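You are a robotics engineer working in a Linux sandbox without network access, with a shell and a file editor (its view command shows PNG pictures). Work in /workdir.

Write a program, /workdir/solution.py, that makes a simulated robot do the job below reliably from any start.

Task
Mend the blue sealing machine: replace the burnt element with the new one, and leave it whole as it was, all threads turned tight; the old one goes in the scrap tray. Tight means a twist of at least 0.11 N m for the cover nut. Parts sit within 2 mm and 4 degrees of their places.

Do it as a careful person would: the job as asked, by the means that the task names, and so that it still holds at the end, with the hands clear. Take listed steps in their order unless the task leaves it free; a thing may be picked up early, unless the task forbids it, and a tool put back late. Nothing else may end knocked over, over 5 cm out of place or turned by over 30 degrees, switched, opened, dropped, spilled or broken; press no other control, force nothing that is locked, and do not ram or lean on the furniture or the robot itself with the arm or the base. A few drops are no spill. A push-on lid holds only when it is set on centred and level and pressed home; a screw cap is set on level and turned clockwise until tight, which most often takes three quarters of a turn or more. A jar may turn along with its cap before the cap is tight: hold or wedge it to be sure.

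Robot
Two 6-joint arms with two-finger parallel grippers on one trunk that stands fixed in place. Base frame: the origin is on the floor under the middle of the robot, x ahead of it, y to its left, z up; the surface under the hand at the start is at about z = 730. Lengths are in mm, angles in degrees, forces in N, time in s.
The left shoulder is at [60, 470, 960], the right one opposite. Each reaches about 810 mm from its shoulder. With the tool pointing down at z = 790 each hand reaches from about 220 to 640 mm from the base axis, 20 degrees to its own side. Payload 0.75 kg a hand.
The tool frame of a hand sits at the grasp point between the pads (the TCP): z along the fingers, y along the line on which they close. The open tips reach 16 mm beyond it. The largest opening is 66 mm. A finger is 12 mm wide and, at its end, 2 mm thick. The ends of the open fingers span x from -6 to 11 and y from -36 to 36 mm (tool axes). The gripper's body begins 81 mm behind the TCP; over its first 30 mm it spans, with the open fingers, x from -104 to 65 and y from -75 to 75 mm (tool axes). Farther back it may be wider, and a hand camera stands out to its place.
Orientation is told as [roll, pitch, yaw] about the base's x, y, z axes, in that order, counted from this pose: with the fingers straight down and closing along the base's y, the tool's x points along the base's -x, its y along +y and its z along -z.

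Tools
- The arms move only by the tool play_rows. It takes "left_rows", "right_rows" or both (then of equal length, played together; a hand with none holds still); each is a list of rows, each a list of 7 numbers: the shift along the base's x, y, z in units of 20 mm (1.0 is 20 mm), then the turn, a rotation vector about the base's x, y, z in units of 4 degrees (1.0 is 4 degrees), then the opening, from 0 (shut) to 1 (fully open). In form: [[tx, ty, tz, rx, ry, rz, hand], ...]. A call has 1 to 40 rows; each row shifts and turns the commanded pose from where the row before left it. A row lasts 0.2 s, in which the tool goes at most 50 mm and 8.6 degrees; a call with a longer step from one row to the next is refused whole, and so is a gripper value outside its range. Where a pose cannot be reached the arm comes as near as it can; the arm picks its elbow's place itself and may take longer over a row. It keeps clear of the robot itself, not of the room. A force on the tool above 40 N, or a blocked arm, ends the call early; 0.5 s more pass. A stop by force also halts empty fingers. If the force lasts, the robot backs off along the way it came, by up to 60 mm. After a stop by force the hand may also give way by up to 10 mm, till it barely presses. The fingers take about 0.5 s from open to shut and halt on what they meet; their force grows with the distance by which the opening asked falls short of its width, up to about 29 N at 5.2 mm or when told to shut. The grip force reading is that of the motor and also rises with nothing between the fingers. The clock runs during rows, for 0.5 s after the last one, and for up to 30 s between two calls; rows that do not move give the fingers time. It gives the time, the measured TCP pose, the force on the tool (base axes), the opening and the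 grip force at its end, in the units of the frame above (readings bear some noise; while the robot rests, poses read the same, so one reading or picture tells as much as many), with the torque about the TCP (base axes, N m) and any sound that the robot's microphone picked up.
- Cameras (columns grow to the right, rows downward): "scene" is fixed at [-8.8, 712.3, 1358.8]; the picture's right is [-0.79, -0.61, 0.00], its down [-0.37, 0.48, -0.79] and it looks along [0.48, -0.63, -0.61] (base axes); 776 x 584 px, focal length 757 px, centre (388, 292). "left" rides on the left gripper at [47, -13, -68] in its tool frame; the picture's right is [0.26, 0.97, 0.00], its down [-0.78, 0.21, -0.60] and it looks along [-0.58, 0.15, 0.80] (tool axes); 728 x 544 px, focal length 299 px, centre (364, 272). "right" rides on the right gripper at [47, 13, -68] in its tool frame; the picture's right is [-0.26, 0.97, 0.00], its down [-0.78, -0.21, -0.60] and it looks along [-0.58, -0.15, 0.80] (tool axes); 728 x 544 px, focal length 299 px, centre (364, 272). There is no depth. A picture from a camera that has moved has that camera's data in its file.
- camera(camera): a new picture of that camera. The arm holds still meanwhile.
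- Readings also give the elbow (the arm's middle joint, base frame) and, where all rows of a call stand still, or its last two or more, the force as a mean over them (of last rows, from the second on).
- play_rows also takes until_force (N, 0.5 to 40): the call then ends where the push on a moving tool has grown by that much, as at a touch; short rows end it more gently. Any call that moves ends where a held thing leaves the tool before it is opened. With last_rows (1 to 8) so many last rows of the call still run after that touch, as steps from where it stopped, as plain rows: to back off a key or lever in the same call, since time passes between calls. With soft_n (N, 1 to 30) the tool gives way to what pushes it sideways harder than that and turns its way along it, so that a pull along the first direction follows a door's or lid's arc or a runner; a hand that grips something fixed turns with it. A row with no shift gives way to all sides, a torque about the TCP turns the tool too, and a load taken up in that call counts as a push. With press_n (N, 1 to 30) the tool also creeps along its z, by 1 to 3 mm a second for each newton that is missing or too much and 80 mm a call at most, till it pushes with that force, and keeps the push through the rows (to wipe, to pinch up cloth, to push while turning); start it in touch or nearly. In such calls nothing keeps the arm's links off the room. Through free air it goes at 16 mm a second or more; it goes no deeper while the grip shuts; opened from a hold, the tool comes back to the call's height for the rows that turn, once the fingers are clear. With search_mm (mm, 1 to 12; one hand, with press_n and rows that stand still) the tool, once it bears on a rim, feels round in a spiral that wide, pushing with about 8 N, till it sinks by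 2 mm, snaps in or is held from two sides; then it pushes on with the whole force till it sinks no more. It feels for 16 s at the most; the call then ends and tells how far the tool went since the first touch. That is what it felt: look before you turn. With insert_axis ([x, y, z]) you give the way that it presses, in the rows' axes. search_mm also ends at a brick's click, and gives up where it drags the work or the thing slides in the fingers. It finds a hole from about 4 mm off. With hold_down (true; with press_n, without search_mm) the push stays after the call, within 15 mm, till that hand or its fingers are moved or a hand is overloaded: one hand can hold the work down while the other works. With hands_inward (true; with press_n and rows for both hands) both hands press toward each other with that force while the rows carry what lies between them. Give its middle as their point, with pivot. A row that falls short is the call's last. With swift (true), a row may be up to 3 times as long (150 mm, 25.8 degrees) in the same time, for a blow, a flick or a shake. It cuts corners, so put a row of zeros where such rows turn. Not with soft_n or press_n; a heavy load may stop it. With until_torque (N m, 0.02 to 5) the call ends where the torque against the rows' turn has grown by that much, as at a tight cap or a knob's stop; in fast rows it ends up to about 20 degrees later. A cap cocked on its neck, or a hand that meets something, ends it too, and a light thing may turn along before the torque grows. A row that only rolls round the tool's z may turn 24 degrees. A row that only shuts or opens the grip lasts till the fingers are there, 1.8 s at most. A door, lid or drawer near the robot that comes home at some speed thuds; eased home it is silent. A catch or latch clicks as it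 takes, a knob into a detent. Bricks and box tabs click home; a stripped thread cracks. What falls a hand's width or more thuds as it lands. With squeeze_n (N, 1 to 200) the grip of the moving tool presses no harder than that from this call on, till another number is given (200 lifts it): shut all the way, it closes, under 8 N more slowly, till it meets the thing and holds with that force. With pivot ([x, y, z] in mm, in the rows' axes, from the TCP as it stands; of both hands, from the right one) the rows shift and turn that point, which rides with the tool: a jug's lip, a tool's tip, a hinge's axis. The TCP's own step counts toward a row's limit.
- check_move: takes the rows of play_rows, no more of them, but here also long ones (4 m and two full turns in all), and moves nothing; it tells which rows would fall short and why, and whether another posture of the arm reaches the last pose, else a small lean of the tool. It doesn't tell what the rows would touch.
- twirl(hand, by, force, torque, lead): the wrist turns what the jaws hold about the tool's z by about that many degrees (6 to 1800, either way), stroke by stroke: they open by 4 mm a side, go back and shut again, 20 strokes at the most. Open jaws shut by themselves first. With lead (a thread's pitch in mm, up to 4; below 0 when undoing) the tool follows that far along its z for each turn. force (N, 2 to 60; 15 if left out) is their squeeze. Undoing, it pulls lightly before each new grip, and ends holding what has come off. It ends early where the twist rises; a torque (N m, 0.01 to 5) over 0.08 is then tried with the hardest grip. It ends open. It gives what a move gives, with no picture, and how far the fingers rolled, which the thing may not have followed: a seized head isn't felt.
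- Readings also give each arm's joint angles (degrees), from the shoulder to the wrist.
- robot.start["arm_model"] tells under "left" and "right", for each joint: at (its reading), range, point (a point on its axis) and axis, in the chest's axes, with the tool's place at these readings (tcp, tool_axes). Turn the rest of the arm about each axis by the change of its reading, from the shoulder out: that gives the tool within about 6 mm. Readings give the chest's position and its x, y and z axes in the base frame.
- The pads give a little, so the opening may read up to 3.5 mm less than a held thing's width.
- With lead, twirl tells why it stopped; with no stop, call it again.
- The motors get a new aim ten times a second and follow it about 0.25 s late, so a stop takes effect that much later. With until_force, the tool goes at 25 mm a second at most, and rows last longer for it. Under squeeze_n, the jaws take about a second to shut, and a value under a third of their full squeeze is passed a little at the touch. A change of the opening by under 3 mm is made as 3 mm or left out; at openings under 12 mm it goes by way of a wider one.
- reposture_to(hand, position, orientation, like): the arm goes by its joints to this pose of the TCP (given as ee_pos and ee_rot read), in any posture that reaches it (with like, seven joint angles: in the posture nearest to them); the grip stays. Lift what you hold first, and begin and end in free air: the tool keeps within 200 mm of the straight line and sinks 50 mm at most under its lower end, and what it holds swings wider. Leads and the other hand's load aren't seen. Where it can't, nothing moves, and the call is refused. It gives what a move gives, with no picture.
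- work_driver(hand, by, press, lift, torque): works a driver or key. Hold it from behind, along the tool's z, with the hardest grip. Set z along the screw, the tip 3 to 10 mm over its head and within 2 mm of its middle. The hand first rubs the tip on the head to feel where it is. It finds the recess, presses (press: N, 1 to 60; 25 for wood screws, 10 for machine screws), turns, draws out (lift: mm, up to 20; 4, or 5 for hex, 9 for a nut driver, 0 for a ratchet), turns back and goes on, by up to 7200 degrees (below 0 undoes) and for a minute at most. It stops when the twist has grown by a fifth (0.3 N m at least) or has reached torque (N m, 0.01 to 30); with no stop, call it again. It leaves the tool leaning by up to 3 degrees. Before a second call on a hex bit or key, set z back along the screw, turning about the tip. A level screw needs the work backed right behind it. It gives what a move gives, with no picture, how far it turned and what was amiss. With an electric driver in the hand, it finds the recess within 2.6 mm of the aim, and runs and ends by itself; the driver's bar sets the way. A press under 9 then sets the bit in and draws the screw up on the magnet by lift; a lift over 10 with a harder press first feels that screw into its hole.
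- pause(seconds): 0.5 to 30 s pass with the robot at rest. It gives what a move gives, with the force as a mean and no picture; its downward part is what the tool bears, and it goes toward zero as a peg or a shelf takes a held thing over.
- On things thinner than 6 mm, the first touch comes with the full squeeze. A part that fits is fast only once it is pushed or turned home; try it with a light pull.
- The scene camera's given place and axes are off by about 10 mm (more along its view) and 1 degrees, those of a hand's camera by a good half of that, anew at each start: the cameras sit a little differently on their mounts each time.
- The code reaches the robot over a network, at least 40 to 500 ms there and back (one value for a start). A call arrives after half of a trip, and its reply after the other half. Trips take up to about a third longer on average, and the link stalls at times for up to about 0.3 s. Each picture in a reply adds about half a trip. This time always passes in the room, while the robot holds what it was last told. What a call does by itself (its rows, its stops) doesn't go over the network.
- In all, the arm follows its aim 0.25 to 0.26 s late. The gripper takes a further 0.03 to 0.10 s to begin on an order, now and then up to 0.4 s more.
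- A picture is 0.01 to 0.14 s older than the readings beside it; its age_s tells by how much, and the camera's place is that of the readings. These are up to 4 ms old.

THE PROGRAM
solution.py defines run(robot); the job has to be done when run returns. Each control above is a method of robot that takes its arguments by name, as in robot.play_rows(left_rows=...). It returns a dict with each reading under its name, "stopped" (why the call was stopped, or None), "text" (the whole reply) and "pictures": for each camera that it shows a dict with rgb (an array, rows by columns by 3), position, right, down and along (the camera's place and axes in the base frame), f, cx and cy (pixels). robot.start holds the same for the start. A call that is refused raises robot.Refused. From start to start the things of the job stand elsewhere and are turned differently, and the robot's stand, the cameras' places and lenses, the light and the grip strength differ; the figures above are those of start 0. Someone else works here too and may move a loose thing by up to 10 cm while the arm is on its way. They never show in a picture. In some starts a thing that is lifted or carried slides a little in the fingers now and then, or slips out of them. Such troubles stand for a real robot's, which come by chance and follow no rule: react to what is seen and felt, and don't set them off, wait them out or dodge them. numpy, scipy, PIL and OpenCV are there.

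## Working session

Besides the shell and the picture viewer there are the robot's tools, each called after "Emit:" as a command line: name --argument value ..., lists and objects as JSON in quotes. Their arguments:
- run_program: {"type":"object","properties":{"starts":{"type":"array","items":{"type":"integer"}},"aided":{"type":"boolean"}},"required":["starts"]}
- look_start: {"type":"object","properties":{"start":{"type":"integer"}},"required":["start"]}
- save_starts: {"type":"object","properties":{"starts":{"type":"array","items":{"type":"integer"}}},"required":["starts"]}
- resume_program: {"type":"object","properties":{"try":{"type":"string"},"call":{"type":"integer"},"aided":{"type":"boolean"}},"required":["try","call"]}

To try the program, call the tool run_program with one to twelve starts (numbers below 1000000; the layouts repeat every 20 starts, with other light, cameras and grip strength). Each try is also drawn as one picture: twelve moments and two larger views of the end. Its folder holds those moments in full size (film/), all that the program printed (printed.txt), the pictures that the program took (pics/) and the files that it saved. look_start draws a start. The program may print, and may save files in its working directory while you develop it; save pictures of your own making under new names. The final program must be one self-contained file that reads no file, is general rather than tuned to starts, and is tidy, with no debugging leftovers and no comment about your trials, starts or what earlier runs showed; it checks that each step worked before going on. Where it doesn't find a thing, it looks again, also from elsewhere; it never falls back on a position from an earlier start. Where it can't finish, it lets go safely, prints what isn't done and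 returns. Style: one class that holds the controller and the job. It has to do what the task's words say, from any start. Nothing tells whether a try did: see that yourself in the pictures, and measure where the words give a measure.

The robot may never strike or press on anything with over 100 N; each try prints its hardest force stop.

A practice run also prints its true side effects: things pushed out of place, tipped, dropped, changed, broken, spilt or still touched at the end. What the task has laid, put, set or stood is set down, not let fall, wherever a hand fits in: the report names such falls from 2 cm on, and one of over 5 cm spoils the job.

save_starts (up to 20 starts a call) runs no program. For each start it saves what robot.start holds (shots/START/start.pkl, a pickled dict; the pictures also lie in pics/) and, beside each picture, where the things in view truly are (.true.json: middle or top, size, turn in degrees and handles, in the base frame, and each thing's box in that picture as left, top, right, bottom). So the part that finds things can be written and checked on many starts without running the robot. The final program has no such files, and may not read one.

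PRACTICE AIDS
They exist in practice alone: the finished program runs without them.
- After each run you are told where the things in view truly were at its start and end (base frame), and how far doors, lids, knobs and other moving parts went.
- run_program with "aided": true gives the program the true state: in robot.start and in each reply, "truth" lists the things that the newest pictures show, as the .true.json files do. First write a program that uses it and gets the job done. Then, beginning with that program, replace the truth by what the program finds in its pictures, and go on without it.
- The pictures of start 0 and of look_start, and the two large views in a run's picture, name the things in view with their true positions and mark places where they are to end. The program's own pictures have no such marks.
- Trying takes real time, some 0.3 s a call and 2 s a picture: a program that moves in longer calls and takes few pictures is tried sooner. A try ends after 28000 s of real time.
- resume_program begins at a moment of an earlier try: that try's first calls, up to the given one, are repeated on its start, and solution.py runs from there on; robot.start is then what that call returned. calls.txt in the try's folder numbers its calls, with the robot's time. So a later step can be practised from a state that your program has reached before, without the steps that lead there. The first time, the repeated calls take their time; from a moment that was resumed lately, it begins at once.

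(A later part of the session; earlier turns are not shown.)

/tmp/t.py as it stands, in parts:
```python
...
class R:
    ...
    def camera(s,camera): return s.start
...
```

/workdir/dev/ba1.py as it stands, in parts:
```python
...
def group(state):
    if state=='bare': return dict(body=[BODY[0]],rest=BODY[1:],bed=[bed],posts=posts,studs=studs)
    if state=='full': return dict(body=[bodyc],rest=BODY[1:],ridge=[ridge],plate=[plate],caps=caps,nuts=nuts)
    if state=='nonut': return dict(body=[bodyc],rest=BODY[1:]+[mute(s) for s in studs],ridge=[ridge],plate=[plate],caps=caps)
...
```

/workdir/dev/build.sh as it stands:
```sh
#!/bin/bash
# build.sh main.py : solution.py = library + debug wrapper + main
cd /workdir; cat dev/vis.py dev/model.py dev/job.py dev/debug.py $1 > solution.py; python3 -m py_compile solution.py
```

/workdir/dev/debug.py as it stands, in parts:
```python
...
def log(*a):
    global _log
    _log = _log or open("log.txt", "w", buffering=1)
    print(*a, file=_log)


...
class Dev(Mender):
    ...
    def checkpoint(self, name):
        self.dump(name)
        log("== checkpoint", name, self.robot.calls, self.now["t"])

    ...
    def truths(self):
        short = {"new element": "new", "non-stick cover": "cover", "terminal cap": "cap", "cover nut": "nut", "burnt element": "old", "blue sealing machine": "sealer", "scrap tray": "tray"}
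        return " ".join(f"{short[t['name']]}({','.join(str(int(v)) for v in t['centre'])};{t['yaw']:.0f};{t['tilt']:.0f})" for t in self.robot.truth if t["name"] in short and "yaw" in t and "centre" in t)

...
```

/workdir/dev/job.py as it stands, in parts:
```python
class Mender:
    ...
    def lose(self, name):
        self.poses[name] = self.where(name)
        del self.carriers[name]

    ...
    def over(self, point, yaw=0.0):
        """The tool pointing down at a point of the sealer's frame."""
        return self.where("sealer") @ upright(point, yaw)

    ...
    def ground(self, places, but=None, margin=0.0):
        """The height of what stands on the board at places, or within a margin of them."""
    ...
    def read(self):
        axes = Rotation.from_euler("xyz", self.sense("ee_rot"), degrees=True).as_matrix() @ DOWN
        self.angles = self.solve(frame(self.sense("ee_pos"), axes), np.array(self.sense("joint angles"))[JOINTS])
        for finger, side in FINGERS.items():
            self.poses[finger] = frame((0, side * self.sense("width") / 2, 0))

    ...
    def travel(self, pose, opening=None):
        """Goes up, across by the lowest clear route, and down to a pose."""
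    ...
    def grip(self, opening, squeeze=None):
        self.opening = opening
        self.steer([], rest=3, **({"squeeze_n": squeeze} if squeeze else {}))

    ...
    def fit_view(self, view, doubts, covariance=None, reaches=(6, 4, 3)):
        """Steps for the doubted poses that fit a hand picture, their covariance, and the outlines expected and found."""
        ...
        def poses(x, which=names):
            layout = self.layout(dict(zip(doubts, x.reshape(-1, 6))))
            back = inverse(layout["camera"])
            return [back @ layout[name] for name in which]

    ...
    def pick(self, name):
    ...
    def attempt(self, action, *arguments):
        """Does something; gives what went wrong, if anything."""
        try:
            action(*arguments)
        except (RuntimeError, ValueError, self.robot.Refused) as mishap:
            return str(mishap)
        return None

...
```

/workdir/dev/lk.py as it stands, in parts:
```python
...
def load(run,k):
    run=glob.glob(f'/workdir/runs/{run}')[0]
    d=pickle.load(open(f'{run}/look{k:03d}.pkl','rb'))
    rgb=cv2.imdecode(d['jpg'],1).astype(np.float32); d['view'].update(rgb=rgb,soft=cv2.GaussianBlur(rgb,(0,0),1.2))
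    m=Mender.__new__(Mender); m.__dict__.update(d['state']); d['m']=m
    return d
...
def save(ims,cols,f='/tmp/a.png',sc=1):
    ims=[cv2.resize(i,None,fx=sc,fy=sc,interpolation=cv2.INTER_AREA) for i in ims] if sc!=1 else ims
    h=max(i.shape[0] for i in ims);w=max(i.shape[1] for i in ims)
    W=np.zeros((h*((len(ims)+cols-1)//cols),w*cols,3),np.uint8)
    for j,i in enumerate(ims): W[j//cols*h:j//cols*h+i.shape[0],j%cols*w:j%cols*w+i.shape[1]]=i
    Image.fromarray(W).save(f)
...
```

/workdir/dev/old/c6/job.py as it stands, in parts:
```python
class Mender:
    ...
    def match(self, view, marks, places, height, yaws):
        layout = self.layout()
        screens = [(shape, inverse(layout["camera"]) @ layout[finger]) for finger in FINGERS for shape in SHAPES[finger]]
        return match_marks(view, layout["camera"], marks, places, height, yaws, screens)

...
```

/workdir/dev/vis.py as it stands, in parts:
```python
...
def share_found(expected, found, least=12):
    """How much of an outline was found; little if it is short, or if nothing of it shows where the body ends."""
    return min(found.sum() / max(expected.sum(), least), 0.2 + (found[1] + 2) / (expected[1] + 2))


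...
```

```bash
cd /workdir && awk '/checkpoint survey/,/checkpoint park_nut1/' runs/046_start108/log.txt | cut -c1-230 | sed -n 1,75p
```

```text
== checkpoint survey_newelement 27 79.8
      . [28] t=87.4 p=[ 11.39  -1.78 143.32] yaw=0.3 tilt=[ 0.23 -0.44] F=[-8.7, -6.0, -0.9] M=[0.02, -0.09, -0.09] w=65.8 g=0.0 lag=[-0.36  0.27 -0.39  0.71  0.03 -0.21]
look 19 [29] board:0.96/450[ 0.01  0.03 -0.06] sealer:0.96/450[ 0.04  0.25 -0.04] cover:1.00/125[-0.12  0.04 -0.03]
      . [30] t=90.8 p=[-27.15  42.02 100.7 ] yaw=-0.5 tilt=[-0.25  0.3 ] F=[0.3, 0.6, 2.5] M=[-0.13, 0.05, 0.08] w=29.7 g=0.0 lag=[0.17 0.35 0.15 0.01 0.09 0.2 ]
      . [31] t=92.2 p=[-27.35  41.92 100.5 ] yaw=-0.5 tilt=[-0.25  0.3 ] F=[0.4, -0.5, 2.7] M=[-0.07, 0.05, 0.08] w=29.7 g=0.2 lag=[0.16 0.37 0.07 0.01 0.14 0.04]
look 20 [32] board:0.80/203[ 0.42  0.11 -0.11] sealer:0.80/203[ 0.13 -0.14 -0.01] cover:1.00/54[-0.47 -0.14 -0.04] nut 1:0.89/73[ 0.27 -0.15]
   rise -0.15 [] []
      . [33] t=95.5 p=[-24.59  40.77  79.74] yaw=-35.2 tilt=[ 0.04 -0.37] F=[-1.4, -0.8, 2.7] M=[0.15, -0.02, 0.08] w=29.7 g=0.0 lag=[-0.18 -0.2   0.81  0.28 -0.18  0.12]
      . [34] t=96.9 p=[-28.61  40.22  76.35] yaw=-34.6 tilt=[-0.72 -0.25] F=[7.3, 7.9, -3.2] M=[-0.03, 0.11, -0.08] w=29.7 g=0.0 lag=[-0.22 -1.53  0.38  0.08 -0.01  0.11]
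      . [35] t=98.2 p=[-26.17  39.18  82.67] yaw=-35.5 tilt=[ 0.1  -0.28] F=[-0.7, 0.1, -3.8] M=[0.1, -0.06, 0.09] w=29.7 g=0.0 lag=[-0.24 -0.76 -0.38  0.25  0.09 -0.15]
      . [36] t=99.8 p=[-26.38  39.9   83.07] yaw=-35.4 tilt=[ 0.21 -0.11] F=[4.1, 5.1, -0.3] M=[-0.06, 0.04, -0.02] w=20.6 g=33.1 lag=[-0.3  -0.67 -0.47  0.21  0.27 -0.09]
      . [37] t=101.2 p=[-26.28  39.81  83.09] yaw=-35.4 tilt=[ 0.3  -0.17] F=[4.7, 4.2, 1.7] M=[-0.21, 0.23, 0.03] w=20.6 g=33.1 lag=[-0.02  0.01 -0.02  0.11  0.03 -0.08]
      . [38] t=104.8 p=[-28.41  42.88  83.11] yaw=34.3 tilt=[-0.1   0.29] F=[-0.7, 0.9, 0.0] M=[-0.14, -0.08, -0.12] w=20.6 g=32.8 lag=[-0.21 -0.08  0.16 -0.53 -0.06 -0.28]
      . [39] t=106.1 p=[-28.41  42.88  83.11] yaw=34.3 tilt=[-0.1   0.29] F=[-1.8, -1.2, 0.8] M=[-0.15, -0.23, 0.02] w=20.6 g=32.6 lag=[0. 0. 0. 0. 0. 0.]
      . [40] t=107.5 p=[-29.9   42.64  83.17] yaw=34.2 tilt=[-0.54  0.22] F=[-3.1, -3.6, 0.5] M=[0.01, -0.13, -0.04] w=26.6 g=0.1 lag=[ 0.   -0.    0.01 -0.29 -0.37  0.02]
   wrench 70 False [-1.5  -1.58 24.29]
      . [41] t=110.3 p=[-26.47  42.69  88.17] yaw=0.5 tilt=[0.17 0.03] F=[-1.0, -1.3, -3.5] M=[0.11, -0.02, 0.08] w=26.6 g=0.0 lag=[-0.22 -0.63 -0.19 -0.18 -0.16  0.79]
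      . [42] t=111.7 p=[-25.29  43.71  88.59] yaw=0.4 tilt=[0.46 0.34] F=[5.0, 3.7, -3.9] M=[-0.07, 0.12, 0.06] w=29.7 g=0.2 lag=[-0.2  -0.61 -0.15 -0.19  0.2   0.55]
      . [43] t=114.0 p=[-25.53  43.02  91.53] yaw=-123.9 tilt=[ 0.45 -0.54] F=[-0.6, -0.3, -1.6] M=[-0.12, 0.03, 0.15] w=29.7 g=0.0 lag=[-0.41 -0.61  0.48  0.52 -0.99 -0.15]
      . [44] t=115.4 p=[-26.78  43.94  88.9 ] yaw=-124.2 tilt=[0.46 0.06] F=[5.9, 5.4, -1.7] M=[-0.11, 0.06, -0.11] w=29.7 g=0.0 lag=[-0.61 -0.85  1.19  0.84 -1.14 -1.  ]
      . [45] t=116.8 p=[-27.67  41.79  86.76] yaw=-123.7 tilt=[ 0.03 -0.05] F=[4.8, 6.6, -2.3] M=[0.06, -0.1, -0.09] w=29.7 g=0.0 lag=[-0.42 -1.09  0.89  0.52 -0.43 -0.59]
      . [46] t=119.0 p=[-31.07  41.16  85.  ] yaw=-123.7 tilt=[-0.52 -0.17] F=[3.7, 5.5, 0.5] M=[-0.05, 0.03, -0.12] w=21.3 g=9.1 lag=[-0.52 -0.81  0.09  0.1  -0.38 -0.53]
      . [47] t=120.3 p=[-31.06  41.07  85.02] yaw=-123.6 tilt=[-0.44 -0.23] F=[1.6, 2.2, 4.6] M=[-0.02, 0.07, 0.04] w=21.3 g=8.6 lag=[-0.03  0.6   0.29 -0.09  0.    0.02]
      . [48] t=124.7 p=[-31.06  41.09  85.23] yaw=-150.0 tilt=[-0.35 -0.36] F=[-1.1, -1.1, 5.3] M=[0.09, -0.08, -0.17] w=21.3 g=8.9 lag=[-0.1   0.6   0.34  0.1  -0.08 -0.55]
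      . [49] t=126.1 p=[-31.16  41.19  85.33] yaw=-150.0 tilt=[-0.35 -0.36] F=[2.5, 1.4, 0.1] M=[0.1, -0.02, -0.02] w=21.3 g=8.5 lag=[-0.02  0.01  0.   -0.   -0.01 -0.02]
      . [50] t=127.6 p=[-31.25  40.89  85.23] yaw=-150.0 tilt=[-0.38 -0.49] F=[1.4, 1.1, -0.6] M=[0.12, -0.1, 0.01] w=30.4 g=0.1 lag=[-0.03 -0.02  0.05  0.08 -0.14 -0.07]
      . [51] t=130.8 p=[-31.56  41.38  85.22] yaw=0.7 tilt=[-0.42 -0.29] F=[1.2, 0.9, 0.0] M=[-0.1, 0.05, 0.16] w=30.4 g=0.1 lag=[-0.02  0.01 -0.03 -0.17 -0.06  0.39]
look 21 [52] board:0.71/185[ 0.23  0.   -0.08] sealer:0.71/185[-2.89 -0.66  0.81] cover:1.00/52[0.16 0.06 0.04] nut 1:0.72/75[0.17 1.4 ]
   rise 1.26 [] []
      . [53] t=133.7 p=[-27.52  40.59  85.11] yaw=-124.6 tilt=[-0.23 -0.57] F=[0.2, -1.2, 0.6] M=[-0.07, 0.07, 0.06] w=30.4 g=0.1 lag=[ 0.01  0.02 -0.12  0.31 -0.07 -0.  ]
      . [54] t=135.2 p=[-29.54  40.62  84.49] yaw=-124.6 tilt=[-0.38 -0.23] F=[7.6, 6.9, -3.6] M=[-0.07, 0.08, -0.09] w=30.4 g=0.1 lag=[ 0.14 -0.99  0.36  0.2  -0.25 -0.65]
      . [55] t=136.6 p=[-29.44  40.34  85.62] yaw=-124.1 tilt=[-0.16 -0.27] F=[5.0, 4.9, -4.5] M=[0.14, -0.04, -0.19] w=30.4 g=0.1 lag=[ 0.11 -0.98  0.24 -0.1  -0.3  -0.48]
      . [56] t=138.0 p=[-27.23  42.55  90.08] yaw=-124.6 tilt=[0.51 0.38] F=[4.7, 4.3, -3.1] M=[-0.05, 0.11, 0.11] w=30.4 g=0.1 lag=[-0.13 -0.54 -0.31  0.4  -0.01 -0.14]
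      . [57] t=139.4 p=[-29.32  41.92  90.22] yaw=-124.2 tilt=[-0.1   0.17] F=[-2.8, -1.9, 2.2] M=[0.04, -0.13, -0.08] w=30.4 g=0.1 lag=[-0.24  0.75  0.14  0.19 -0.35 -0.46]
      . [58] t=140.8 p=[-27.63  41.44  88.87] yaw=-124.3 tilt=[0.29 0.04] F=[0.8, 0.9, 3.1] M=[-0.05, 0.08, 0.13] w=30.4 g=0.1 lag=[-0.25  0.89  0.45  0.1  -0.31  0.13]
      . [59] t=142.1 p=[-29.65  40.64  86.02] yaw=-124.5 tilt=[-0.13 -0.04] F=[1.2, 2.0, 2.1] M=[-0.07, 0.02, -0.06] w=30.4 g=0.1 lag=[-0.27  0.86  0.16  0.33 -0.11 -0.78]
      . [60] t=144.1 p=[-29.06  39.82  85.2 ] yaw=-124.3 tilt=[-0.22  0.  ] F=[0.1, 0.9, 4.1] M=[-0.13, -0.05, 0.0] w=21.3 g=7.3 lag=[-0.11  0.78  0.11  0.22 -0.02 -0.21]
      . [61] t=145.5 p=[-29.16  39.82  85.2 ] yaw=-124.3 tilt=[-0.22  0.  ] F=[-1.0, -0.7, 0.4] M=[0.23, -0.1, 0.02] w=21.3 g=6.7 lag=[-0.01  0.59  0.31 -0.19 -0.02 -0.01]
      . [62] t=149.9 p=[-34.2   40.    83.77] yaw=-150.0 tilt=[-0.8  -1.01] F=[1.6, 3.3, 5.8] M=[-0.19, 0.19, -0.08] w=21.3 g=6.7 lag=[-0.57  0.37  0.39  0.18 -1.01 -0.47]
      . [63] t=151.2 p=[-34.3   40.01  83.88] yaw=-149.8 tilt=[-0.74 -1.1 ] F=[0.3, -0.1, -2.0] M=[0.1, 0.04, 0.0] w=21.3 g=6.7 lag=[-0.05  0.    0.02  0.12 -0.05  0.1 ]
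      . [64] t=152.8 p=[-35.58  38.61  84.27] yaw=-149.8 tilt=[-1.06 -1.54] F=[-4.7, -4.3, -0.2] M=[0.1, -0.05, -0.04] w=30.4 g=0.1 lag=[-0.07  0.04  0.01  0.2  -0.62  0.03]
      . [65] t=154.8 p=[-35.09  38.54 100.74] yaw=-149.8 tilt=[-0.98 -1.65] F=[0.1, 0.2, -5.1] M=[0.09, -0.04, 0.03] w=30.4 g=0.0 lag=[-0.09 -0.85 -0.31  0.36 -0.24 -0.14]
      . [66] t=157.9 p=[-34.08  41.98 104.61] yaw=1.5 tilt=[-1.03 -0.99] F=[4.8, 4.7, -4.3] M=[0.05, -0.11, 0.14] w=30.4 g=0.1 lag=[-0.08 -0.81  0.46 -0.24 -0.68  0.8 ]
look 22 [67] board:0.78/197[ 0.31  0.05 -0.12] sealer:0.78/197[-2.97 -0.22  1.96] cover:1.00/52[-0.26 -0.07 -0.06] nut 1:0.82/73[0.29 0.42]
   rise 1.68 [] []
      . [68] t=160.8 p=[-28.73  41.53 105.3 ] yaw=-126.0 tilt=[-0.61 -1.14] F=[2.9, 3.8, -2.3] M=[0.09, -0.11, 0.11] w=30.4 g=0.0 lag=[-0.04 -0.45 -0.03  0.28 -0.21  0.44]
      . [69] t=162.4 p=[-29.16  42.51  88.51] yaw=-126.1 tilt=[0.35 0.17] F=[0.6, 1.8, 3.5] M=[-0.11, 0.02, 0.04] w=30.4 g=0.1 lag=[-0.43  0.7   0.25  0.41 -0.13 -0.42]
      . [70] t=163.8 p=[-28.64  40.54  85.37] yaw=-126.2 tilt=[-0.02 -0.19] F=[-7.2, -5.1, 0.3] M=[0.01, -0.1, -0.06] w=30.4 g=0.0 lag=[-0.42  0.52 -0.32  0.54 -0.01 -0.7 ]
      . [71] t=165.2 p=[-29.14  40.73  85.54] yaw=-126.2 tilt=[-0.27 -0.02] F=[0.3, 0.9, -5.0] M=[0.07, -0.08, -0.06] w=30.4 g=0.0 lag=[-0.34 -0.77 -0.39  0.26  0.02 -0.69]
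      . [72] t=166.5 p=[-27.73  40.19  88.79] yaw=-125.8 tilt=[ 0.06 -0.26] F=[-0.9, -0.6, -4.3] M=[0.11, -0.05, -0.15] w=30.4 g=0.0 lag=[ 0.08 -0.7  -0.2   0.21 -0.38 -0.52]
      . [73] t=167.9 p=[-29.62  41.46  86.74] yaw=-126.2 tilt=[-0.18  0.28] F=[2.3, 1.0, 2.0] M=[-0.18, 0.03, 0.15] w=30.4 g=0.1 lag=[ 0.11  0.61  0.03  0.07 -0.07  0.22]
      . [74] t=169.9 p=[-29.25  40.65  86.35] yaw=-126.4 tilt=[-0.1   0.23] F=[-2.5, -3.9, 0.2] M=[0.1, -0.2, 0.07] w=21.0 g=7.6 lag=[ 0.17  0.64 -0.1   0.18  0.07  0.03]
      . [75] t=171.2 p=[-29.15  40.66  86.36] yaw=-126.3 tilt=[-0.02  0.17] F=[0.1, 0.2, 2.5] M=[0.14, 0.04, 0.1] w=21.0 g=7.7 lag=[-0.03  0.57  0.33 -0.08 -0.    0.01]
      . [76] t=175.6 p=[-32.19  41.13  86.47] yaw=-152.3 tilt=[-0.23 -0.52] F=[-1.4, -0.2, 5.6] M=[0.01, -0.14, -0.06] w=21.0 g=7.6 lag=[-0.47  0.52  0.44  0.35 -0.7  -0.66]
      . [77] t=177.0 p=[-32.38  41.06  86.59] yaw=-152.2 tilt=[-0.14 -0.69] F=[-0.4, -0.3, -3.0] M=[0.04, 0.14, 0.08] w=21.0 g=7.8 lag=[-0.09  0.01 -0.    0.22 -0.06 -0.09]
      . [78] t=178.8 p=[-32.09  40.66  86.71] yaw=-152.1 tilt=[-0.04 -0.87] F=[-0.7, 0.1, -0.7] M=[0.11, -0.08, 0.07] w=30.1 g=0.1 lag=[-0.11  0.01  0.04  0.44 -0.14 -0.12]
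      . [79] t=181.9 p=[-34.24  41.69  87.83] yaw=1.7 tilt=[-0.65 -0.73] F=[-2.3, -1.9, 0.0] M=[-0.02, -0.06, 0.1] w=30.1 g=0.0 lag=[-0.15  0.04  0.22 -0.21 -0.78  0.89]
look 23 [80] board:0.78/184[ 0.22  0.01 -0.12] sealer:0.78/184[-2.8  -0.24  0.69] cover:1.00/51[ 0.26  0.08 -0.01] nut 1:0.91/75[0.24 1.45]
   rise 3.12 [] []
      . [81] t=184.8 p=[-29.53  42.92  87.08] yaw=-126.5 tilt=[-0.19 -0.39] F=[3.9, 3.9, -0.1] M=[-0.07, 0.05, 0.13] w=30.1 g=0.0 lag=[-0.14  0.04  0.04 -0.06  0.02  0.44]
      . [82] t=186.2 p=[-30.3  42.2  86.2] yaw=-126.7 tilt=[ 0.03 -0.05] F=[5.4, 6.3, -3.3] M=[-0.11, 0.08, 0.03] w=30.1 g=0.1 lag=[-0.47 -0.66  0.13  0.36 -0.   -0.48]
      . [83] t=187.6 p=[-29.66  40.81  87.28] yaw=-126.7 tilt=[-0.19 -0.03] F=[0.6, 0.8, -4.2] M=[0.02, -0.11, -0.08] w=30.1 g=0.0 lag=[-0.43 -0.58 -0.51  0.25 -0.07 -0.7 ]
      . [84] t=189.5 p=[-29.    40.04  87.77] yaw=-126.8 tilt=[-0.27  0.02] F=[2.8, 3.7, 0.2] M=[-0.1, 0.13, -0.05] w=21.3 g=9.0 lag=[-0.26 -0.54 -0.47  0.14 -0.17 -0.51]
      . [85] t=190.9 p=[-29.    39.96  87.68] yaw=-126.8 tilt=[-0.19 -0.03] F=[3.3, 3.6, 2.0] M=[0.05, 0.08, 0.07] w=21.3 g=8.6 lag=[-0.03  0.58  0.28 -0.08  0.03 -0.08]
      . [86] t=195.3 p=[-33.85  40.28  86.57] yaw=-152.9 tilt=[-0.63 -0.8 ] F=[1.5, 3.5, 6.9] M=[-0.12, 0.17, -0.14] w=21.3 g=9.5 lag=[-0.56  0.54  0.1   0.24 -0.6  -0.89]
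      . [87] t=196.6 p=[-33.95  40.28  86.57] yaw=-152.8 tilt=[-0.63 -0.8 ] F=[4.8, 3.5, -0.3] M=[0.05, 0.02, 0.0] w=21.3 g=8.6 lag=[-0.01  0.01 -0.02  0.    0.01  0.09]
      . [88] t=198.6 p=[-33.54  40.47  86.58] yaw=-152.8 tilt=[-0.49 -0.84] F=[3.4, 2.9, -0.1] M=[-0.08, 0.07, -0.03] w=30.4 g=0.2 lag=[-0.04 -0.02  0.04  0.14  0.05 -0.01]
      . [89] t=200.6 p=[-34.18  39.22 103.64] yaw=-152.8 tilt=[-0.72 -1.24] F=[0.5, -1.1, -5.4] M=[0.13, -0.05, 0.02] w=30.4 g=0.1 lag=[-0.04 -0.77 -0.34  0.3  -0.21 -0.16]
      . [90] t=203.8 p=[-33.    42.51 108.22] yaw=1.5 tilt=[-0.73 -0.64] F=[3.1, 2.2, -1.2] M=[-0.15, 0.02, 0.14] w=30.4 g=0.1 lag=[-0.04 -0.68  0.48 -0.25 -0.79  0.81]
look 24 [91] board:0.77/200[ 0.03  0.09 -0.09] sealer:0.77/200[-3.22 -0.04  1.99] cover:1.00/53[-0.18 -0.07  0.03] nut 1:0.78/73[0.16 0.47]
   rise 3.59 [] []
      . [92] t=206.7 p=[-27.07  43.35 107.19] yaw=-128.2 tilt=[-0.19 -0.72] F=[6.6, 6.4, -2.4] M=[-0.01, 0.11, 0.08] w=30.4 g=0.0 lag=[-0.07 -0.66  0.19  0.2  -0.07  0.39]
      . [93] t=208.2 p=[-29.88  41.61  89.05] yaw=-128.4 tilt=[0.17 0.03] F=[-0.2, 0.8, 2.7] M=[-0.11, 0.05, -0.02] w=30.4 g=0.0 lag=[-0.39  0.9   0.18  0.36 -0.24 -0.39]
      . [94] t=209.6 p=[-30.19  41.7   84.69] yaw=-128.4 tilt=[-0.26 -0.03] F=[-2.8, -2.8, 1.8] M=[-0.13, 0.06, -0.07] w=30.4 g=0.0 lag=[-0.5   0.62 -0.37  0.19  0.1  -0.55]
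      . [95] t=211.0 p=[-28.91  37.81  85.19] yaw=-128.1 tilt=[-0.5  -0.38] F=[-0.1, 1.1, -4.9] M=[0.1, 0.01, -0.16] w=30.4 g=0.1 lag=[-0.12 -0.62 -0.54 -0.19 -0.2  -0.08]
```

```bash
cd /workdir && for f in runs/0{35,41,42,46}_*/log.txt; do grep -A12 -E "held thing left" $f | grep -E "held thing left|^      \.|spot|MISHAP" | head -7 | grep -vE "^      \..*w=[2-6]" | cut -c1-150 | awk -v r=$(echo $f | cut -d/ -f2) 'NR==1{print r} {print "   ",$0}' | grep -vE "^ +\. .* w=(0|1)[0-9.]* g=0" | head -6; done 2>/dev/null | cut -c1-170 | head -90
```

```text
035_start43
       [541] stopped in row 14 (left hand): the held thing left the tool; the commanded pose is now the measured one
035_start46
       [533] stopped in row 16 (left hand): the held thing left the tool; the commanded pose is now the measured one
          . [533] t=1027.8 p=[-23.68  39.34  87.04] yaw=161.3 tilt=[ 1.22 -0.66] F=[1.3, -1.4, 0.5] M=[0.05, 0.04, 0.01] w=0.0 g=21.6 lag=[0.   0.68 0.5  
          . [534] t=1029.2 p=[-22.78  38.54  87.85] yaw=161.3 tilt=[ 1.29 -0.78] F=[-1.6, 0.2, -4.3] M=[-0.06, -0.03, 0.07] w=0.0 g=21.6 lag=[ 0.02 -0.01 
035_start49
       [582] stopped in row 16 (left hand): the held thing left the tool; the commanded pose is now the measured one
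          . [582] t=1108.7 p=[-23.84  39.3   88.27] yaw=164.7 tilt=[ 0.9  -0.17] F=[-0.7, 0.2, 0.8] M=[0.04, 0.02, -0.04] w=0.0 g=23.5 lag=[0.   0.68 0.5 
          . [583] t=1110.0 p=[-23.26  38.41  89.26] yaw=164.8 tilt=[ 0.89 -0.26] F=[1.0, -1.0, -3.5] M=[0.02, 0.11, 0.02] w=0.0 g=23.4 lag=[-0.01  0.    0
041_start55
       [267] stopped in row 11 (left hand): the held thing left the tool; the commanded pose is now the measured one
          . [267] t=522.0 p=[-0.21  0.92 91.25] yaw=-89.5 tilt=[-0.37  0.21] F=[-3.0, 2.6, 0.0] M=[-0.04, -0.08, 0.04] w=0.0 g=25.6 lag=[0.   0.68 0.5  0.
    == MISHAP park ('cover',) RuntimeError('a part slipped out of the fingers') check_hold <- pick <- park <- wrapped
          . [268] t=523.4 p=[ 0.39  0.82 91.65] yaw=-89.6 tilt=[-0.27  0.21] F=[-1.2, 0.7, -2.5] M=[-0.06, 0.02, -0.03] w=0.0 g=25.6 lag=[ 0.01  0.01  0.0
          . [269] t=524.9 p=[ 0.89  0.73 91.95] yaw=-89.6 tilt=[-0.17  0.21] F=[0.4, 0.4, -3.0] M=[0.03, 0.07, -0.01] w=8.0 g=0.1 lag=[ 0.01  0.01  0.15  
042_start107
       [270] stopped in row 5 (right hand): the held thing left the tool; the commanded pose is now the measured one
          . [270] t=485.9 p=[ -7.35  -0.3  150.37] yaw=-90.9 tilt=[ 0.7  -0.11] F=[-7.7, -6.7, 0.1] M=[0.15, -0.01, -0.09] w=0.0 g=26.1 lag=[0.   0.68 0.5
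    == MISHAP park ('cover',) RuntimeError('a move was stopped in row 5 (right hand): the held thing left the tool; the commanded pose is now the measured
          . [271] t=487.0 p=[ -4.36   1.65 153.85] yaw=-90.8 tilt=[1.  0.1] F=[-5.6, -3.9, -1.6] M=[0.03, -0.06, -0.12] w=0.0 g=25.6 lag=[ 0.03 -0.16  0.9
          . [272] t=488.2 p=[ -4.41   2.07 154.08] yaw=-90.7 tilt=[0.9  0.21] F=[-2.9, -2.3, -1.0] M=[-0.1, 0.06, -0.06] w=8.1 g=0.1 lag=[ 0.04 -0.19  1.0
042_start64
       [488] stopped in row 6 (left hand): the held thing left the tool; the commanded pose is now the measured one
          . [488] t=1027.2 p=[ -6.3  240.69 141.67] yaw=-89.8 tilt=[ 0.14 -0.36] F=[1.7, -1.0, 1.2] M=[0.01, 0.1, 0.0] w=0.0 g=26.0 lag=[0.   0.68 0.5  0.
    == MISHAP fit ('cover',) RuntimeError('a move was stopped in row 6 (left hand): the held thing left the tool; the commanded pose is now the measured o
          . [489] t=1028.6 p=[ -5.89 240.59 142.06] yaw=-89.8 tilt=[ 0.14 -0.36] F=[-2.2, 1.7, -4.0] M=[-0.04, -0.09, -0.04] w=0.0 g=26.0 lag=[ 0.   -0.02
          . [490] t=1030.0 p=[ -5.48 240.49 142.56] yaw=-89.8 tilt=[ 0.24 -0.36] F=[-1.5, 0.9, -4.0] M=[-0.04, -0.05, 0.01] w=8.1 g=0.0 lag=[-0.01  0.02  
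046_start108
       [283] heard: thud | stopped in row 35 (right hand): the held thing left the tool; the commanded pose is now the measured one
          . [283] t=578.0 p=[-110.21 -369.53  148.94] yaw=-89.6 tilt=[0.57 0.2 ] F=[0.8, -0.3, 1.0] M=[0.0, 0.12, -0.02] w=0.0 g=25.9 lag=[0.   0.68 0.5  
    == MISHAP park ('cover',) RuntimeError('a move was stopped in row 35 (right hand): the held thing left the tool; the commanded pose is now the measure
          . [284] t=579.4 p=[-109.15 -370.03  150.25] yaw=-89.5 tilt=[0.67 0.1 ] F=[-1.2, -0.6, -3.9] M=[0.03, -0.12, 0.04] w=0.0 g=25.8 lag=[-0.02  0.03 
          . [285] t=581.4 p=[-108.97 -370.54  150.38] yaw=-89.5 tilt=[ 0.67 -0.1 ] F=[-1.4, -0.7, -0.1] M=[0.0, -0.11, 0.07] w=8.0 g=0.1 lag=[-0.06  0.04 
046_start128
       [443] stopped in row 6 (right hand): the held thing left the tool; the commanded pose is now the measured one
          . [443] t=934.2 p=[-104.24 -381.03  138.85] yaw=-90.1 tilt=[ 0.55 -0.07] F=[-1.7, 1.3, -0.4] M=[-0.1, -0.08, -0.05] w=0.0 g=25.7 lag=[0.   0.68 
    == MISHAP fit ('cover',) RuntimeError('a move was stopped in row 6 (right hand): the held thing left the tool; the commanded pose is now the measured 
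          . [444] t=935.7 p=[-102.65 -381.43  140.09] yaw=-90.1 tilt=[ 0.76 -0.17] F=[-1.5, 0.5, -3.4] M=[0.03, 0.02, -0.01] w=0.0 g=26.1 lag=[-0.04  0.01
          . [445] t=937.3 p=[-102.36 -381.64  140.39] yaw=-90.1 tilt=[ 0.75 -0.17] F=[0.7, -0.6, -3.1] M=[0.06, 0.04, 0.01] w=8.1 g=0.0 lag=[-0.02 -0.01  
046_start69
       [417] stopped in row 4 (left hand): the held thing left the tool; the commanded pose is now the measured one
          . [417] t=749.1 p=[ -7.39 240.39 112.31] yaw=-89.4 tilt=[0.36 0.1 ] F=[1.2, 0.4, 0.5] M=[0.05, 0.13, 0.01] w=0.0 g=24.5 lag=[0.   0.68 0.5  0.  
    == MISHAP fit ('cover',) RuntimeError('a move was stopped in row 4 (left hand): the held thing left the tool; the commanded pose is now the measured o
          . [418] t=750.4 p=[ -6.3  240.26 112.88] yaw=-89.4 tilt=[0.57 0.01] F=[1.3, 0.0, -4.2] M=[-0.02, 0.08, 0.01] w=0.0 g=24.5 lag=[ 0.04  0.03  0.11
          . [419] t=751.8 p=[ -5.53 239.56 113.64] yaw=-89.4 tilt=[ 0.58 -0.18] F=[-0.5, 0.2, -3.9] M=[0.04, -0.1, 0.08] w=8.0 g=0.2 lag=[ 0.05  0.02  0.3
046_start71
       [659] stopped in row 17 (left hand): the held thing left the tool; the commanded pose is now the measured one
```

```bash
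cd /workdir && cat dev/m4.py dev/lk.py; grep checkpoint runs/046_start110/log.txt | head -6; grep checkpoint runs/046_start66/log.txt | head -6; head -3 runs/046_start110/calls.txt | cut -c1-200
```

```text
def resumed(robot):
    import glob
    for f in glob.glob("/workdir/runs/*/*.pkl"):
        if "/look" in f or not any(w in f for w in WANT):
            continue
        d = _pickle.load(open(f, "rb"))
        now = d["state"]["now"]
        if abs(now["t"] - robot.start["t"]) < 3 and np.linalg.norm(np.subtract(now[d["state"]["hand"] + "_ee_pos"], robot.start[d["state"]["hand"] + "_ee_pos"])) < 2:
            print("resumed", f)
            return Dev(robot, f[len("/workdir/runs/"):-4])
    raise SystemExit("no checkpoint")


WANT = ["042_start61/tighten_nut1.", "042_start98/tighten_nut1.", "042_start64/fit_new", "042_start90/fit_new"]


def run(robot):
    d = resumed(robot)
    d.attach("trunk", "board", inverse(d.poses["board"]))
    d.todo = d.todo[:1] if d.todo[0][0] == "tighten" else d.todo[:2]
    d.run()
# offline helper: load looks, redraw, refit
import sys, pickle, glob
for _f in ('vis','model','job','debug'): exec(open(f'/workdir/dev/{_f}.py').read())
from PIL import Image
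def log(*a): print(*a)
def load(run,k):
    run=glob.glob(f'/workdir/runs/{run}')[0]
    d=pickle.load(open(f'{run}/look{k:03d}.pkl','rb'))
    rgb=cv2.imdecode(d['jpg'],1).astype(np.float32); d['view'].update(rgb=rgb,soft=cv2.GaussianBlur(rgb,(0,0),1.2))
    m=Mender.__new__(Mender); m.__dict__.update(d['state']); d['m']=m
    return d
def render(d,scale=1):
    m=d['m']
    if 'spot' in d:
        name,(score,pose)=d['spot']
        im=draw(d['view'],[SHAPES[kind(name)]],[inverse(m.where('camera'))@pose],scale) if pose is not None else draw(d['view'],[],[],scale)
    else:
        im=draw(d['view'],[m.shapes(n,m.owner(n,d['doubts'])) for n in m.bodies()],d['placed'],scale)
    cv2.putText(im,str(d['shots']),(8,im.shape[0]-10),0,.8,(255,255,0),2)
    return im
def save(ims,cols,f='/tmp/a.png',sc=1):
    ims=[cv2.resize(i,None,fx=sc,fy=sc,interpolation=cv2.INTER_AREA) for i in ims] if sc!=1 else ims
    h=max(i.shape[0] for i in ims);w=max(i.shape[1] for i in ims)
    W=np.zeros((h*((len(ims)+cols-1)//cols),w*cols,3),np.uint8)
    for j,i in enumerate(ims): W[j//cols*h:j//cols*h+i.shape[0],j%cols*w:j%cols*w+i.shape[1]]=i
    Image.fromarray(W).save(f)
if __name__=='__main__':
    # lk.py cols scale [crop=x0,y0,x1,y1] run:k,k,k ...
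    cols,sc=int(sys.argv[1]),float(sys.argv[2]); ims=[]; crop=None
    for a in sys.argv[3:]:
        if a.startswith('crop='): crop=list(map(int,a[5:].split(','))); continue
        run,ks=a.split(':')
        for k in ks.split(','):
            s=max(1,int(np.ceil(sc))); d=load(run,int(k)); im=render(d,s)
            if crop: im=im[crop[1]*s:crop[3]*s,crop[0]*s:crop[2]*s].copy(); cv2.putText(im,k,(8,im.shape[0]-10),0,.8,(255,255,0),2)
            ims.append(im)
    save(ims,cols,sc=sc/s)
== checkpoint calibrate_arm 19 51.0
== checkpoint locate_tray 29 79.7
== checkpoint survey_newelement 33 92.2
== checkpoint park_nut1 156 299.7
== checkpoint park_nut2 264 493.8
== checkpoint park_cover 290 547.5
== checkpoint calibrate_arm 19 54.6
== checkpoint locate_tray 23 64.0
== checkpoint survey_newelement 27 77.2
== checkpoint park_nut1 135 275.2
== checkpoint park_nut2 270 515.5
== checkpoint park_cover 295 561.5
1 0.1 s camera
2 7.0 s play_rows
3 11.2 s play_rows
```

```bash
cd /workdir && cat > dev/m5.py <<'EOF'


def resumed(robot):
    import glob
    for f in glob.glob("/workdir/runs/*/*.pkl"):
        if "/look" in f or not any(w in f for w in WANT):
            continue
        d = _pickle.load(open(f, "rb"))
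        now = d["state"]["now"]
        if abs(now["t"] - robot.start["t"]) < 3 and np.linalg.norm(np.subtract(now[d["state"]["hand"] + "_ee_pos"], robot.start[d["state"]["hand"] + "_ee_pos"])) < 2:
            print("resumed", f)
            return Dev(robot, f[len("/workdir/runs/"):-4])
    raise SystemExit("no checkpoint")


WANT = ["046_start110/park_nut2.", "046_start66/park_nut2."]


def run(robot):
    d = resumed(robot)
    drops = eval(open("/workdir/dev/drop.txt").read())
    for i, (x, y, z) in enumerate(drops):
        d.todo = [("park", "cover")]
        d.pick("cover")
        d.travel(d.over((x, y, z), -90))
        d.grip(40)
        d.lose("cover")
        d.poses["cover"][2, 3] = d.ground(d.poses["cover"][:3, 3])
        d.robot.pause(seconds=1.5)
        _Image.fromarray(d.robot.camera(camera="scene")["pictures"]["scene"]["rgb"]).save(f"drop{i}.png")
        print("drop", (x, y, z), d.truths())
        log("DROP", (x, y, z), d.truths())
        d.checkpoint(f"drop{i}")
        d.attempt(d.recover)
        d.run()
        if d.todo:
            break
EOF
echo "[(-20,0,145),(-35,0,145),(-50,0,145),(0,120,145),(-85,-170,145)]" > dev/drop.txt; bash dev/build.sh dev/m5.py
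```

```text
(no output)
```

Emit:
resume_program --try "046_start110" --call 264 --aided true

```text
start 110: the program ran to its end; ended at 823 s after 121 calls; force stops 0; side effects: none; picture: runs/047_start110/film.png
truly, at the start (base frame, mm): new element middle [315.0, -50.0, 756.0], turned -90.0 degrees; non-stick cover middle [430.0, -160.0, 803.0], turned -90.0 degrees; terminal cap middle [430.0, -72.0, 815.0], turned -90.0 degrees; terminal cap middle [430.0, -248.0, 815.0], turned -90.0 degrees; cover nut middle [402.0, -118.0, 807.0], turned -90.0 degrees; cover nut middle [458.0, -202.0, 807.0], turned -90.0 degrees; burnt element middle [430.0, -160.0, 805.0], turned -90.0 degrees; sealing machine arm middle [430.0, -412.0, 843.0], turned to 178.0 degrees (shut 0.0, open 178.0); blue sealing machine middle [426.0, -160.0, 794.0], turned -90.0 degrees; scrap tray middle [310.0, -330.0, 751.0], turned -90.0 degrees; sealer repair work board middle [355.0, -180.0, 742.0], turned -90.0 degrees; sealer repair leaflet middle [695.0, -189.0, 863.0], turned -98.0 degrees
truly, at the end (base frame, mm): new element middle [315.0, -50.0, 756.0], turned -90.0 degrees; non-stick cover middle [384.0, -167.0, 803.0], turned -99.0 degrees; terminal cap middle [422.0, -73.0, 815.0], turned -88.0 degrees; terminal cap middle [429.0, -249.0, 815.0], turned -88.0 degrees; cover nut middle [258.0, -124.0, 748.0], turned 131.0 degrees; cover nut middle [258.0, -172.0, 748.0], turned 107.0 degrees; burnt element middle [425.0, -161.0, 805.0], turned -88.0 degrees; scrap tray top [310.0, -330.0, 744.0], turned -90.0 degrees; blue sealing machine middle [421.0, -161.0, 794.0], turned -88.0 degrees; sealer repair work board middle [355.0, -180.0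, 742.0], turned -90.0 degrees; scrap tray middle [310.0, -330.0, 751.0], turned -90.0 degrees; sealing machine arm middle [434.0, -413.0, 843.0], turned to 178.0 degrees (shut 0.0, open 178.0); sealer repair leaflet middle [695.0, -189.0, 863.0], turned -98.0 degrees; kitchen scale tare button middle [514.0, 445.0, 779.0], slid to -0.0 (shut 0.0, open 2.0); marker pen middle [510.0, 630.0, 769.0], turned -172.0 degrees; kitchen scale middle [600.0, 500.0, 769.0], turned -90.0 degrees
truly, parts that move: sealing machine arm turns from 0 (shut) to 178 (open) degrees: 178 at the start, 178 to 178 on the way, 178 at the end; kitchen scale tare button slides from 0 (shut) to 2 (open) mm: -0 at the start, -0 to -0 on the way, -0 at the end
resumed /workdir/runs/046_start110/park_nut2.pkl
drop (-20, 0, 145) new(315,-50,756;-90;0) cover(409,-159,816;-88;2) cap(422,-73,815;-88;0) cap(429,-249,815;-88;0) nut(258,-124,748;131;0) nut(258,-172,748;107;0) old(425,-161,805;-88;0) sealer(421,-161,794;-88;0) tray(310,-330,751;-90;0)
The sealer is mended.
drop (-35, 0, 145) new(315,-50,756;-90;0) cover(384,-167,803;-99;18) cap(422,-73,815;-88;0) cap(429,-249,815;-88;0) nut(258,-124,748;131;0) nut(258,-172,748;107;0) old(425,-161,805;-88;0) sealer(421,-161,794;-88;0) tray(310,-330,751;-90;0)
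mishap t=662 call 338 park cover the cover is not where it was
mishap t=694 call 347 park cover the cover is not where it was
mishap t=726 call 356 park cover the cover is not where it was
mishap t=757 call 365 park cover the cover is not where it was
mishap t=788 call 374 park cover the cover is not where it was
mishap t=819 call 383 park cover the cover is not where it was
Stopped because the cover is not where it was. Not done: park cover
```

```bash
cd /workdir && awk '/^DROP \(-35/,0' runs/047_start110/log.txt | grep -vE "^      \.|truth" | cut -c1-220 | head -24; python3 - <<'EOF'
from PIL import Image
a=Image.open('/workdir/runs/047_start110/drop1.png'); print(a.size)
a.crop((180,220,520,520)).resize((850,750),Image.LANCZOS).save('/tmp/b.png')
EOF
```

```text
DROP (-35, 0, 145) new(315,-50,756;-90;0) cover(384,-167,803;-99;18) cap(422,-73,815;-88;0) cap(429,-249,815;-88;0) nut(258,-124,748;131;0) nut(258,-172,748;107;0) old(425,-161,805;-88;0) sealer(421,-161,794;-88;0) tray(
== checkpoint drop1 328 628.4
spot 75 [332] cover in board of 2 0.48 [-43.36  -8.32  55.73] yaw -8.9 tilt 0.0
spot 76 [332] cover in board of 4 0.88 [-44.6   -7.43  56.46] yaw -9.0 tilt 17.8
look 77 [332] board:0.85/489[-0.32 -0.02  0.14] sealer:0.82/201[0.52 0.99 0.18] cover:0.88/288[ 0.79  0.13  0.26 -0.1   0.67 -0.01]
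look 78 [334] board:0.28/3[-0.11  0.01 -0.01] sealer:0.28/3[-0.61 -0.09 -0.15]
look 79 [336] board:0.84/473[-0.34  0.01  0.13] sealer:0.79/188[0.34 0.91 0.13] cover:0.88/285[-0.14  0.05 -0.1  -0.45 -0.42  0.07]
look 80 [338] board:0.53/298[-0.51  0.07  0.04] sealer:0.80/80[-0.23  0.52  0.35] cover:0.43/218[-0.75 -0.58  1.42  0.35  0.6   0.22]
== MISHAP park ('cover',) RuntimeError('the cover is not where it was') approach <- pick <- park <- wrapped
== checkpoint mishap1 338 661.9
look 81 [343] board:0.27/3[-0.14  0.02 -0.01] sealer:0.27/3[-0.52 -0.28 -0.13]
look 82 [345] board:0.85/494[-0.32 -0.01  0.09] sealer:0.81/203[0.4  0.95 0.1 ] cover:0.88/292[ 0.05 -0.05  0.06  0.16  0.19 -0.06]
look 83 [347] board:0.53/299[-0.46  0.07  0.03] sealer:0.81/82[-0.2   0.58  0.32] cover:0.42/217[-0.77 -0.45  1.41  0.17  0.34  0.28]
== MISHAP park ('cover',) RuntimeError('the cover is not where it was') approach <- pick <- park <- wrapped
== checkpoint mishap2 347 694.2
look 84 [352] board:0.28/3[-0.19  0.03 -0.01] sealer:0.28/3[-0.38 -0.58 -0.09]
look 85 [354] board:0.85/495[-0.34 -0.02  0.18] sealer:0.80/203[0.47 0.92 0.14] cover:0.89/292[ 0.07 -0.03  0.07  0.12  0.02 -0.04]
look 86 [356] board:0.53/298[-0.45  0.07  0.02] sealer:0.83/77[-0.04  0.27  0.36] cover:0.42/221[-0.67 -0.69  1.23  0.05  0.35  0.38]
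== MISHAP park ('cover',) RuntimeError('the cover is not where it was') approach <- pick <- park <- wrapped
== checkpoint mishap3 356 725.5
look 87 [361] board:0.36/4[-0.19  0.03 -0.01] sealer:0.36/4[-0.53 -0.47 -0.13]
look 88 [363] board:0.85/491[-0.18  0.03  0.14] sealer:0.80/200[0.34 1.17 0.14] cover:0.89/291[-0.14  0.21  0.07 -0.07 -0.2   0.01]
look 89 [365] board:0.53/299[-0.41  0.04  0.05] sealer:0.80/83[0.11 0.52 0.33] cover:0.43/216[-0.48 -0.45  1.26  0.12  0.48  0.35]
== MISHAP park ('cover',) RuntimeError('the cover is not where it was') approach <- pick <- park <- wrapped
(776, 584)
```

View /tmp/b.png

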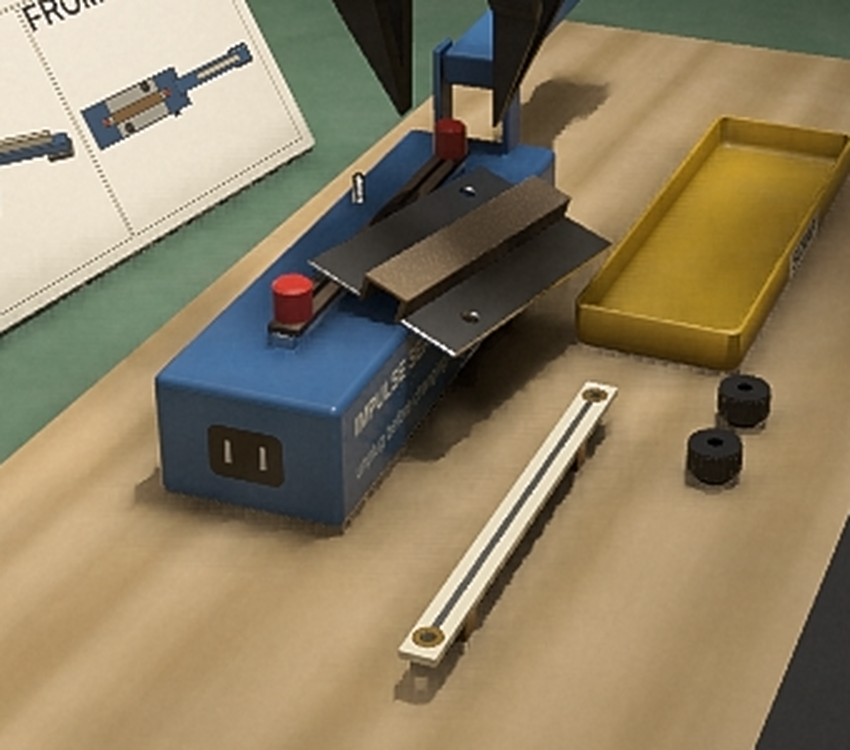

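```bash
cd /workdir && python3 dev/lk.py 2 1 047_start110:79,80
```

```text
(no output)
```

View /tmp/a.png

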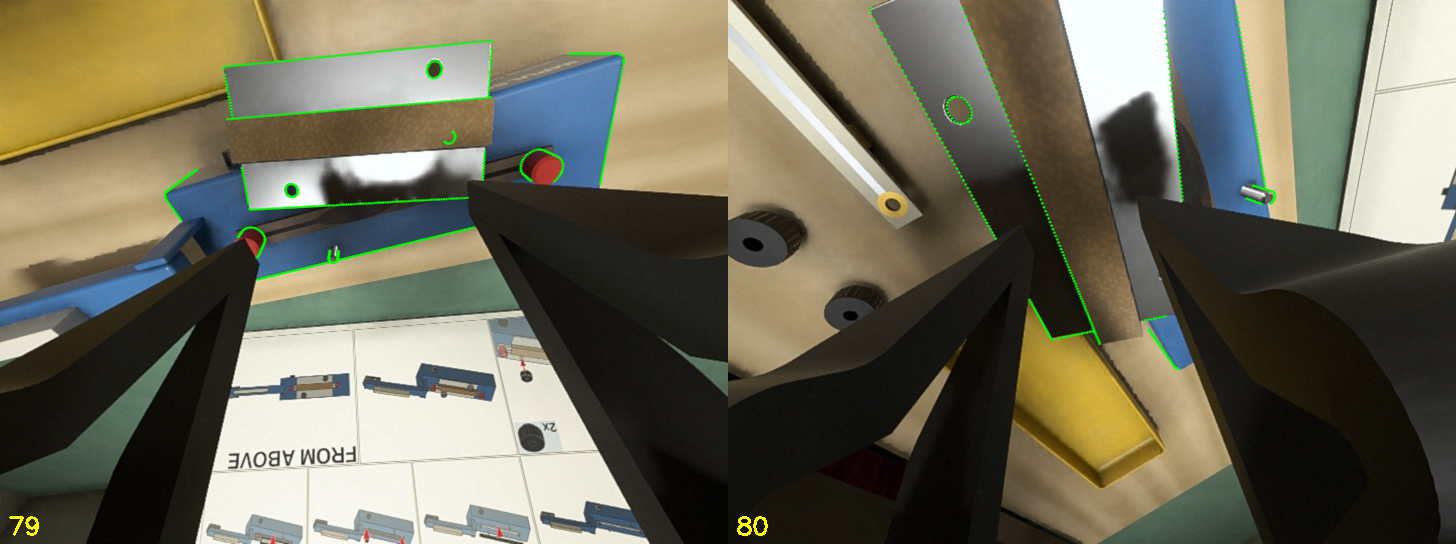

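```bash
cd /workdir && cat > /tmp/t30.py <<'EOF'
exec(open('/workdir/dev/lk.py').read().split("if __name__")[0])
import os,re
old=contrast
def make(k):
    def c(inner,outer,colour):
        v=old(inner,outer,colour)
        return np.maximum(v,np.minimum(k*old(inner,outer,"any"),0.55)) if colour=="grey" else v
    return c
for run in sys.argv[1:]:
  for r in sorted(glob.glob(f'/workdir/runs/{run}')):
    for l in open(r+'/log.txt'):
        m=re.match(r'look (\d+) ',l)
        if not m or 'cover:' not in l: continue
        k=int(m.group(1)); d=load(os.path.basename(r),k); mm=d['m']
        if 'joints' in d['doubts'] or mm.carriers['cover']=='sealer': continue
        out=[]
        for f in (old,make(0.5),make(0.8)):
            contrast=f
            st,_,o=mm.fit_view(d['view'],d['doubts'])
            out.append((share_found(*o['cover']),st['cover']))
        flag='*' if out[0][0]<0.7 or np.abs(out[0][1]-out[2][1]).max()>0.6 else ''
        if flag or os.environ.get('ALL'): print(os.path.basename(r),k,mm.carriers['cover'],*(f'{s:.2f}' for s,_ in out),out[1][1]-out[0][1],out[2][1]-out[0][1])
EOF
time python3 /tmp/t30.py '047_*' '046_*' 2>&1 | cut -c1-170
```

```text
047_start110 66 board 0.58 0.58 0.66 [ 0.06  0.13 -0.04  0.   -0.   -0.02] [ 0.03  0.25 -0.07  0.   -0.   -0.05]
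047_start110 67 board 0.59 0.74 0.74 [-0.03  0.21 -0.06  0.    0.   -0.07] [-0.01  0.23 -0.06  0.    0.   -0.06]
047_start110 68 board 0.53 0.53 0.53 [ 0.08  0.05 -0.01  0.   -0.    0.07] [-0.56  0.18 -0.12  0.    0.   -0.4 ]
047_start110 74 board 0.66 0.70 0.70 [ 0.  0.  0.  0. -0.  0.] [ 0. -0.  0.  0. -0.  0.]
047_start110 80 board 0.43 0.70 0.70 [-0.01 -0.01 -0.25  0.31 -0.08 -0.03] [-0.01 -0.01 -0.25  0.31 -0.08 -0.03]
047_start110 83 board 0.42 0.71 0.72 [-0.06 -0.28 -0.41  0.52 -0.07 -0.1 ] [-0.06 -0.28 -0.41  0.51 -0.07 -0.09]
047_start110 86 board 0.43 0.68 0.70 [-0.04 -0.09 -0.32  0.45 -0.09 -0.08] [-0.03  0.02 -0.29  0.42 -0.08 -0.06]
047_start110 89 board 0.40 0.71 0.71 [-0.17 -0.13 -0.62  0.04  0.25  0.06] [-0.17 -0.14 -0.62  0.03  0.25  0.06]
047_start110 92 board 0.42 0.70 0.70 [-0.03 -0.05 -0.34  0.41 -0.04 -0.05] [-0.03 -0.05 -0.34  0.41 -0.05 -0.05]
047_start110 95 board 0.44 0.69 0.69 [-0.06  0.01 -0.34  0.49 -0.04 -0.11] [-0.06 -0.01 -0.34  0.48 -0.05 -0.11]
046_start110 109 board 0.68 0.70 0.71 [ 0. -0.  0.  0. -0.  0.] [ 0.   -0.01  0.    0.   -0.    0.  ]
046_start119 105 board 0.69 0.71 0.71 [ 0.   -0.01 -0.   -0.   -0.    0.01] [ 0.   -0.03 -0.   -0.   -0.    0.  ]
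046_start127 106 board 0.05 0.20 0.24 [ 7.14  3.52 -0.02 -0.   -0.   -0.41] [ 7.01  3.41 -0.02 -0.   -0.   -0.42]
046_start127 108 board 0.04 0.20 0.22 [ 6.   -0.03 -0.01 -0.   -0.   -0.48] [ 6.02  1.37  0.01  0.    0.   -0.47]
046_start127 113 board 0.02 0.22 0.24 [ 4.72  3.18 -0.02  0.   -0.    0.7 ] [ 4.72  3.16 -0.02  0.   -0.    0.71]
046_start127 117 board 0.70 0.74 0.77 [-0.   -0.01 -0.   -0.    0.   -0.  ] [-0.01 -0.03 -0.   -0.   -0.   -0.02]
046_start127 118 board 0.70 0.76 0.80 [-0.01 -0.    0.    0.   -0.   -0.01] [-0.01 -0.01  0.    0.   -0.   -0.01]
046_start127 119 board 0.66 0.70 0.73 [-0.    0.01  0.    0.   -0.   -0.  ] [-0.   -0.01  0.    0.   -0.   -0.  ]
046_start81 107 tool 0.80 0.82 0.80 [-0.01  0.01  0.03  0.02  0.01  0.01] [ 0.04 -0.64 -0.12  0.24  0.03  0.08]
real	0m47.552s
user	0m47.505s
sys	0m0.382s
```

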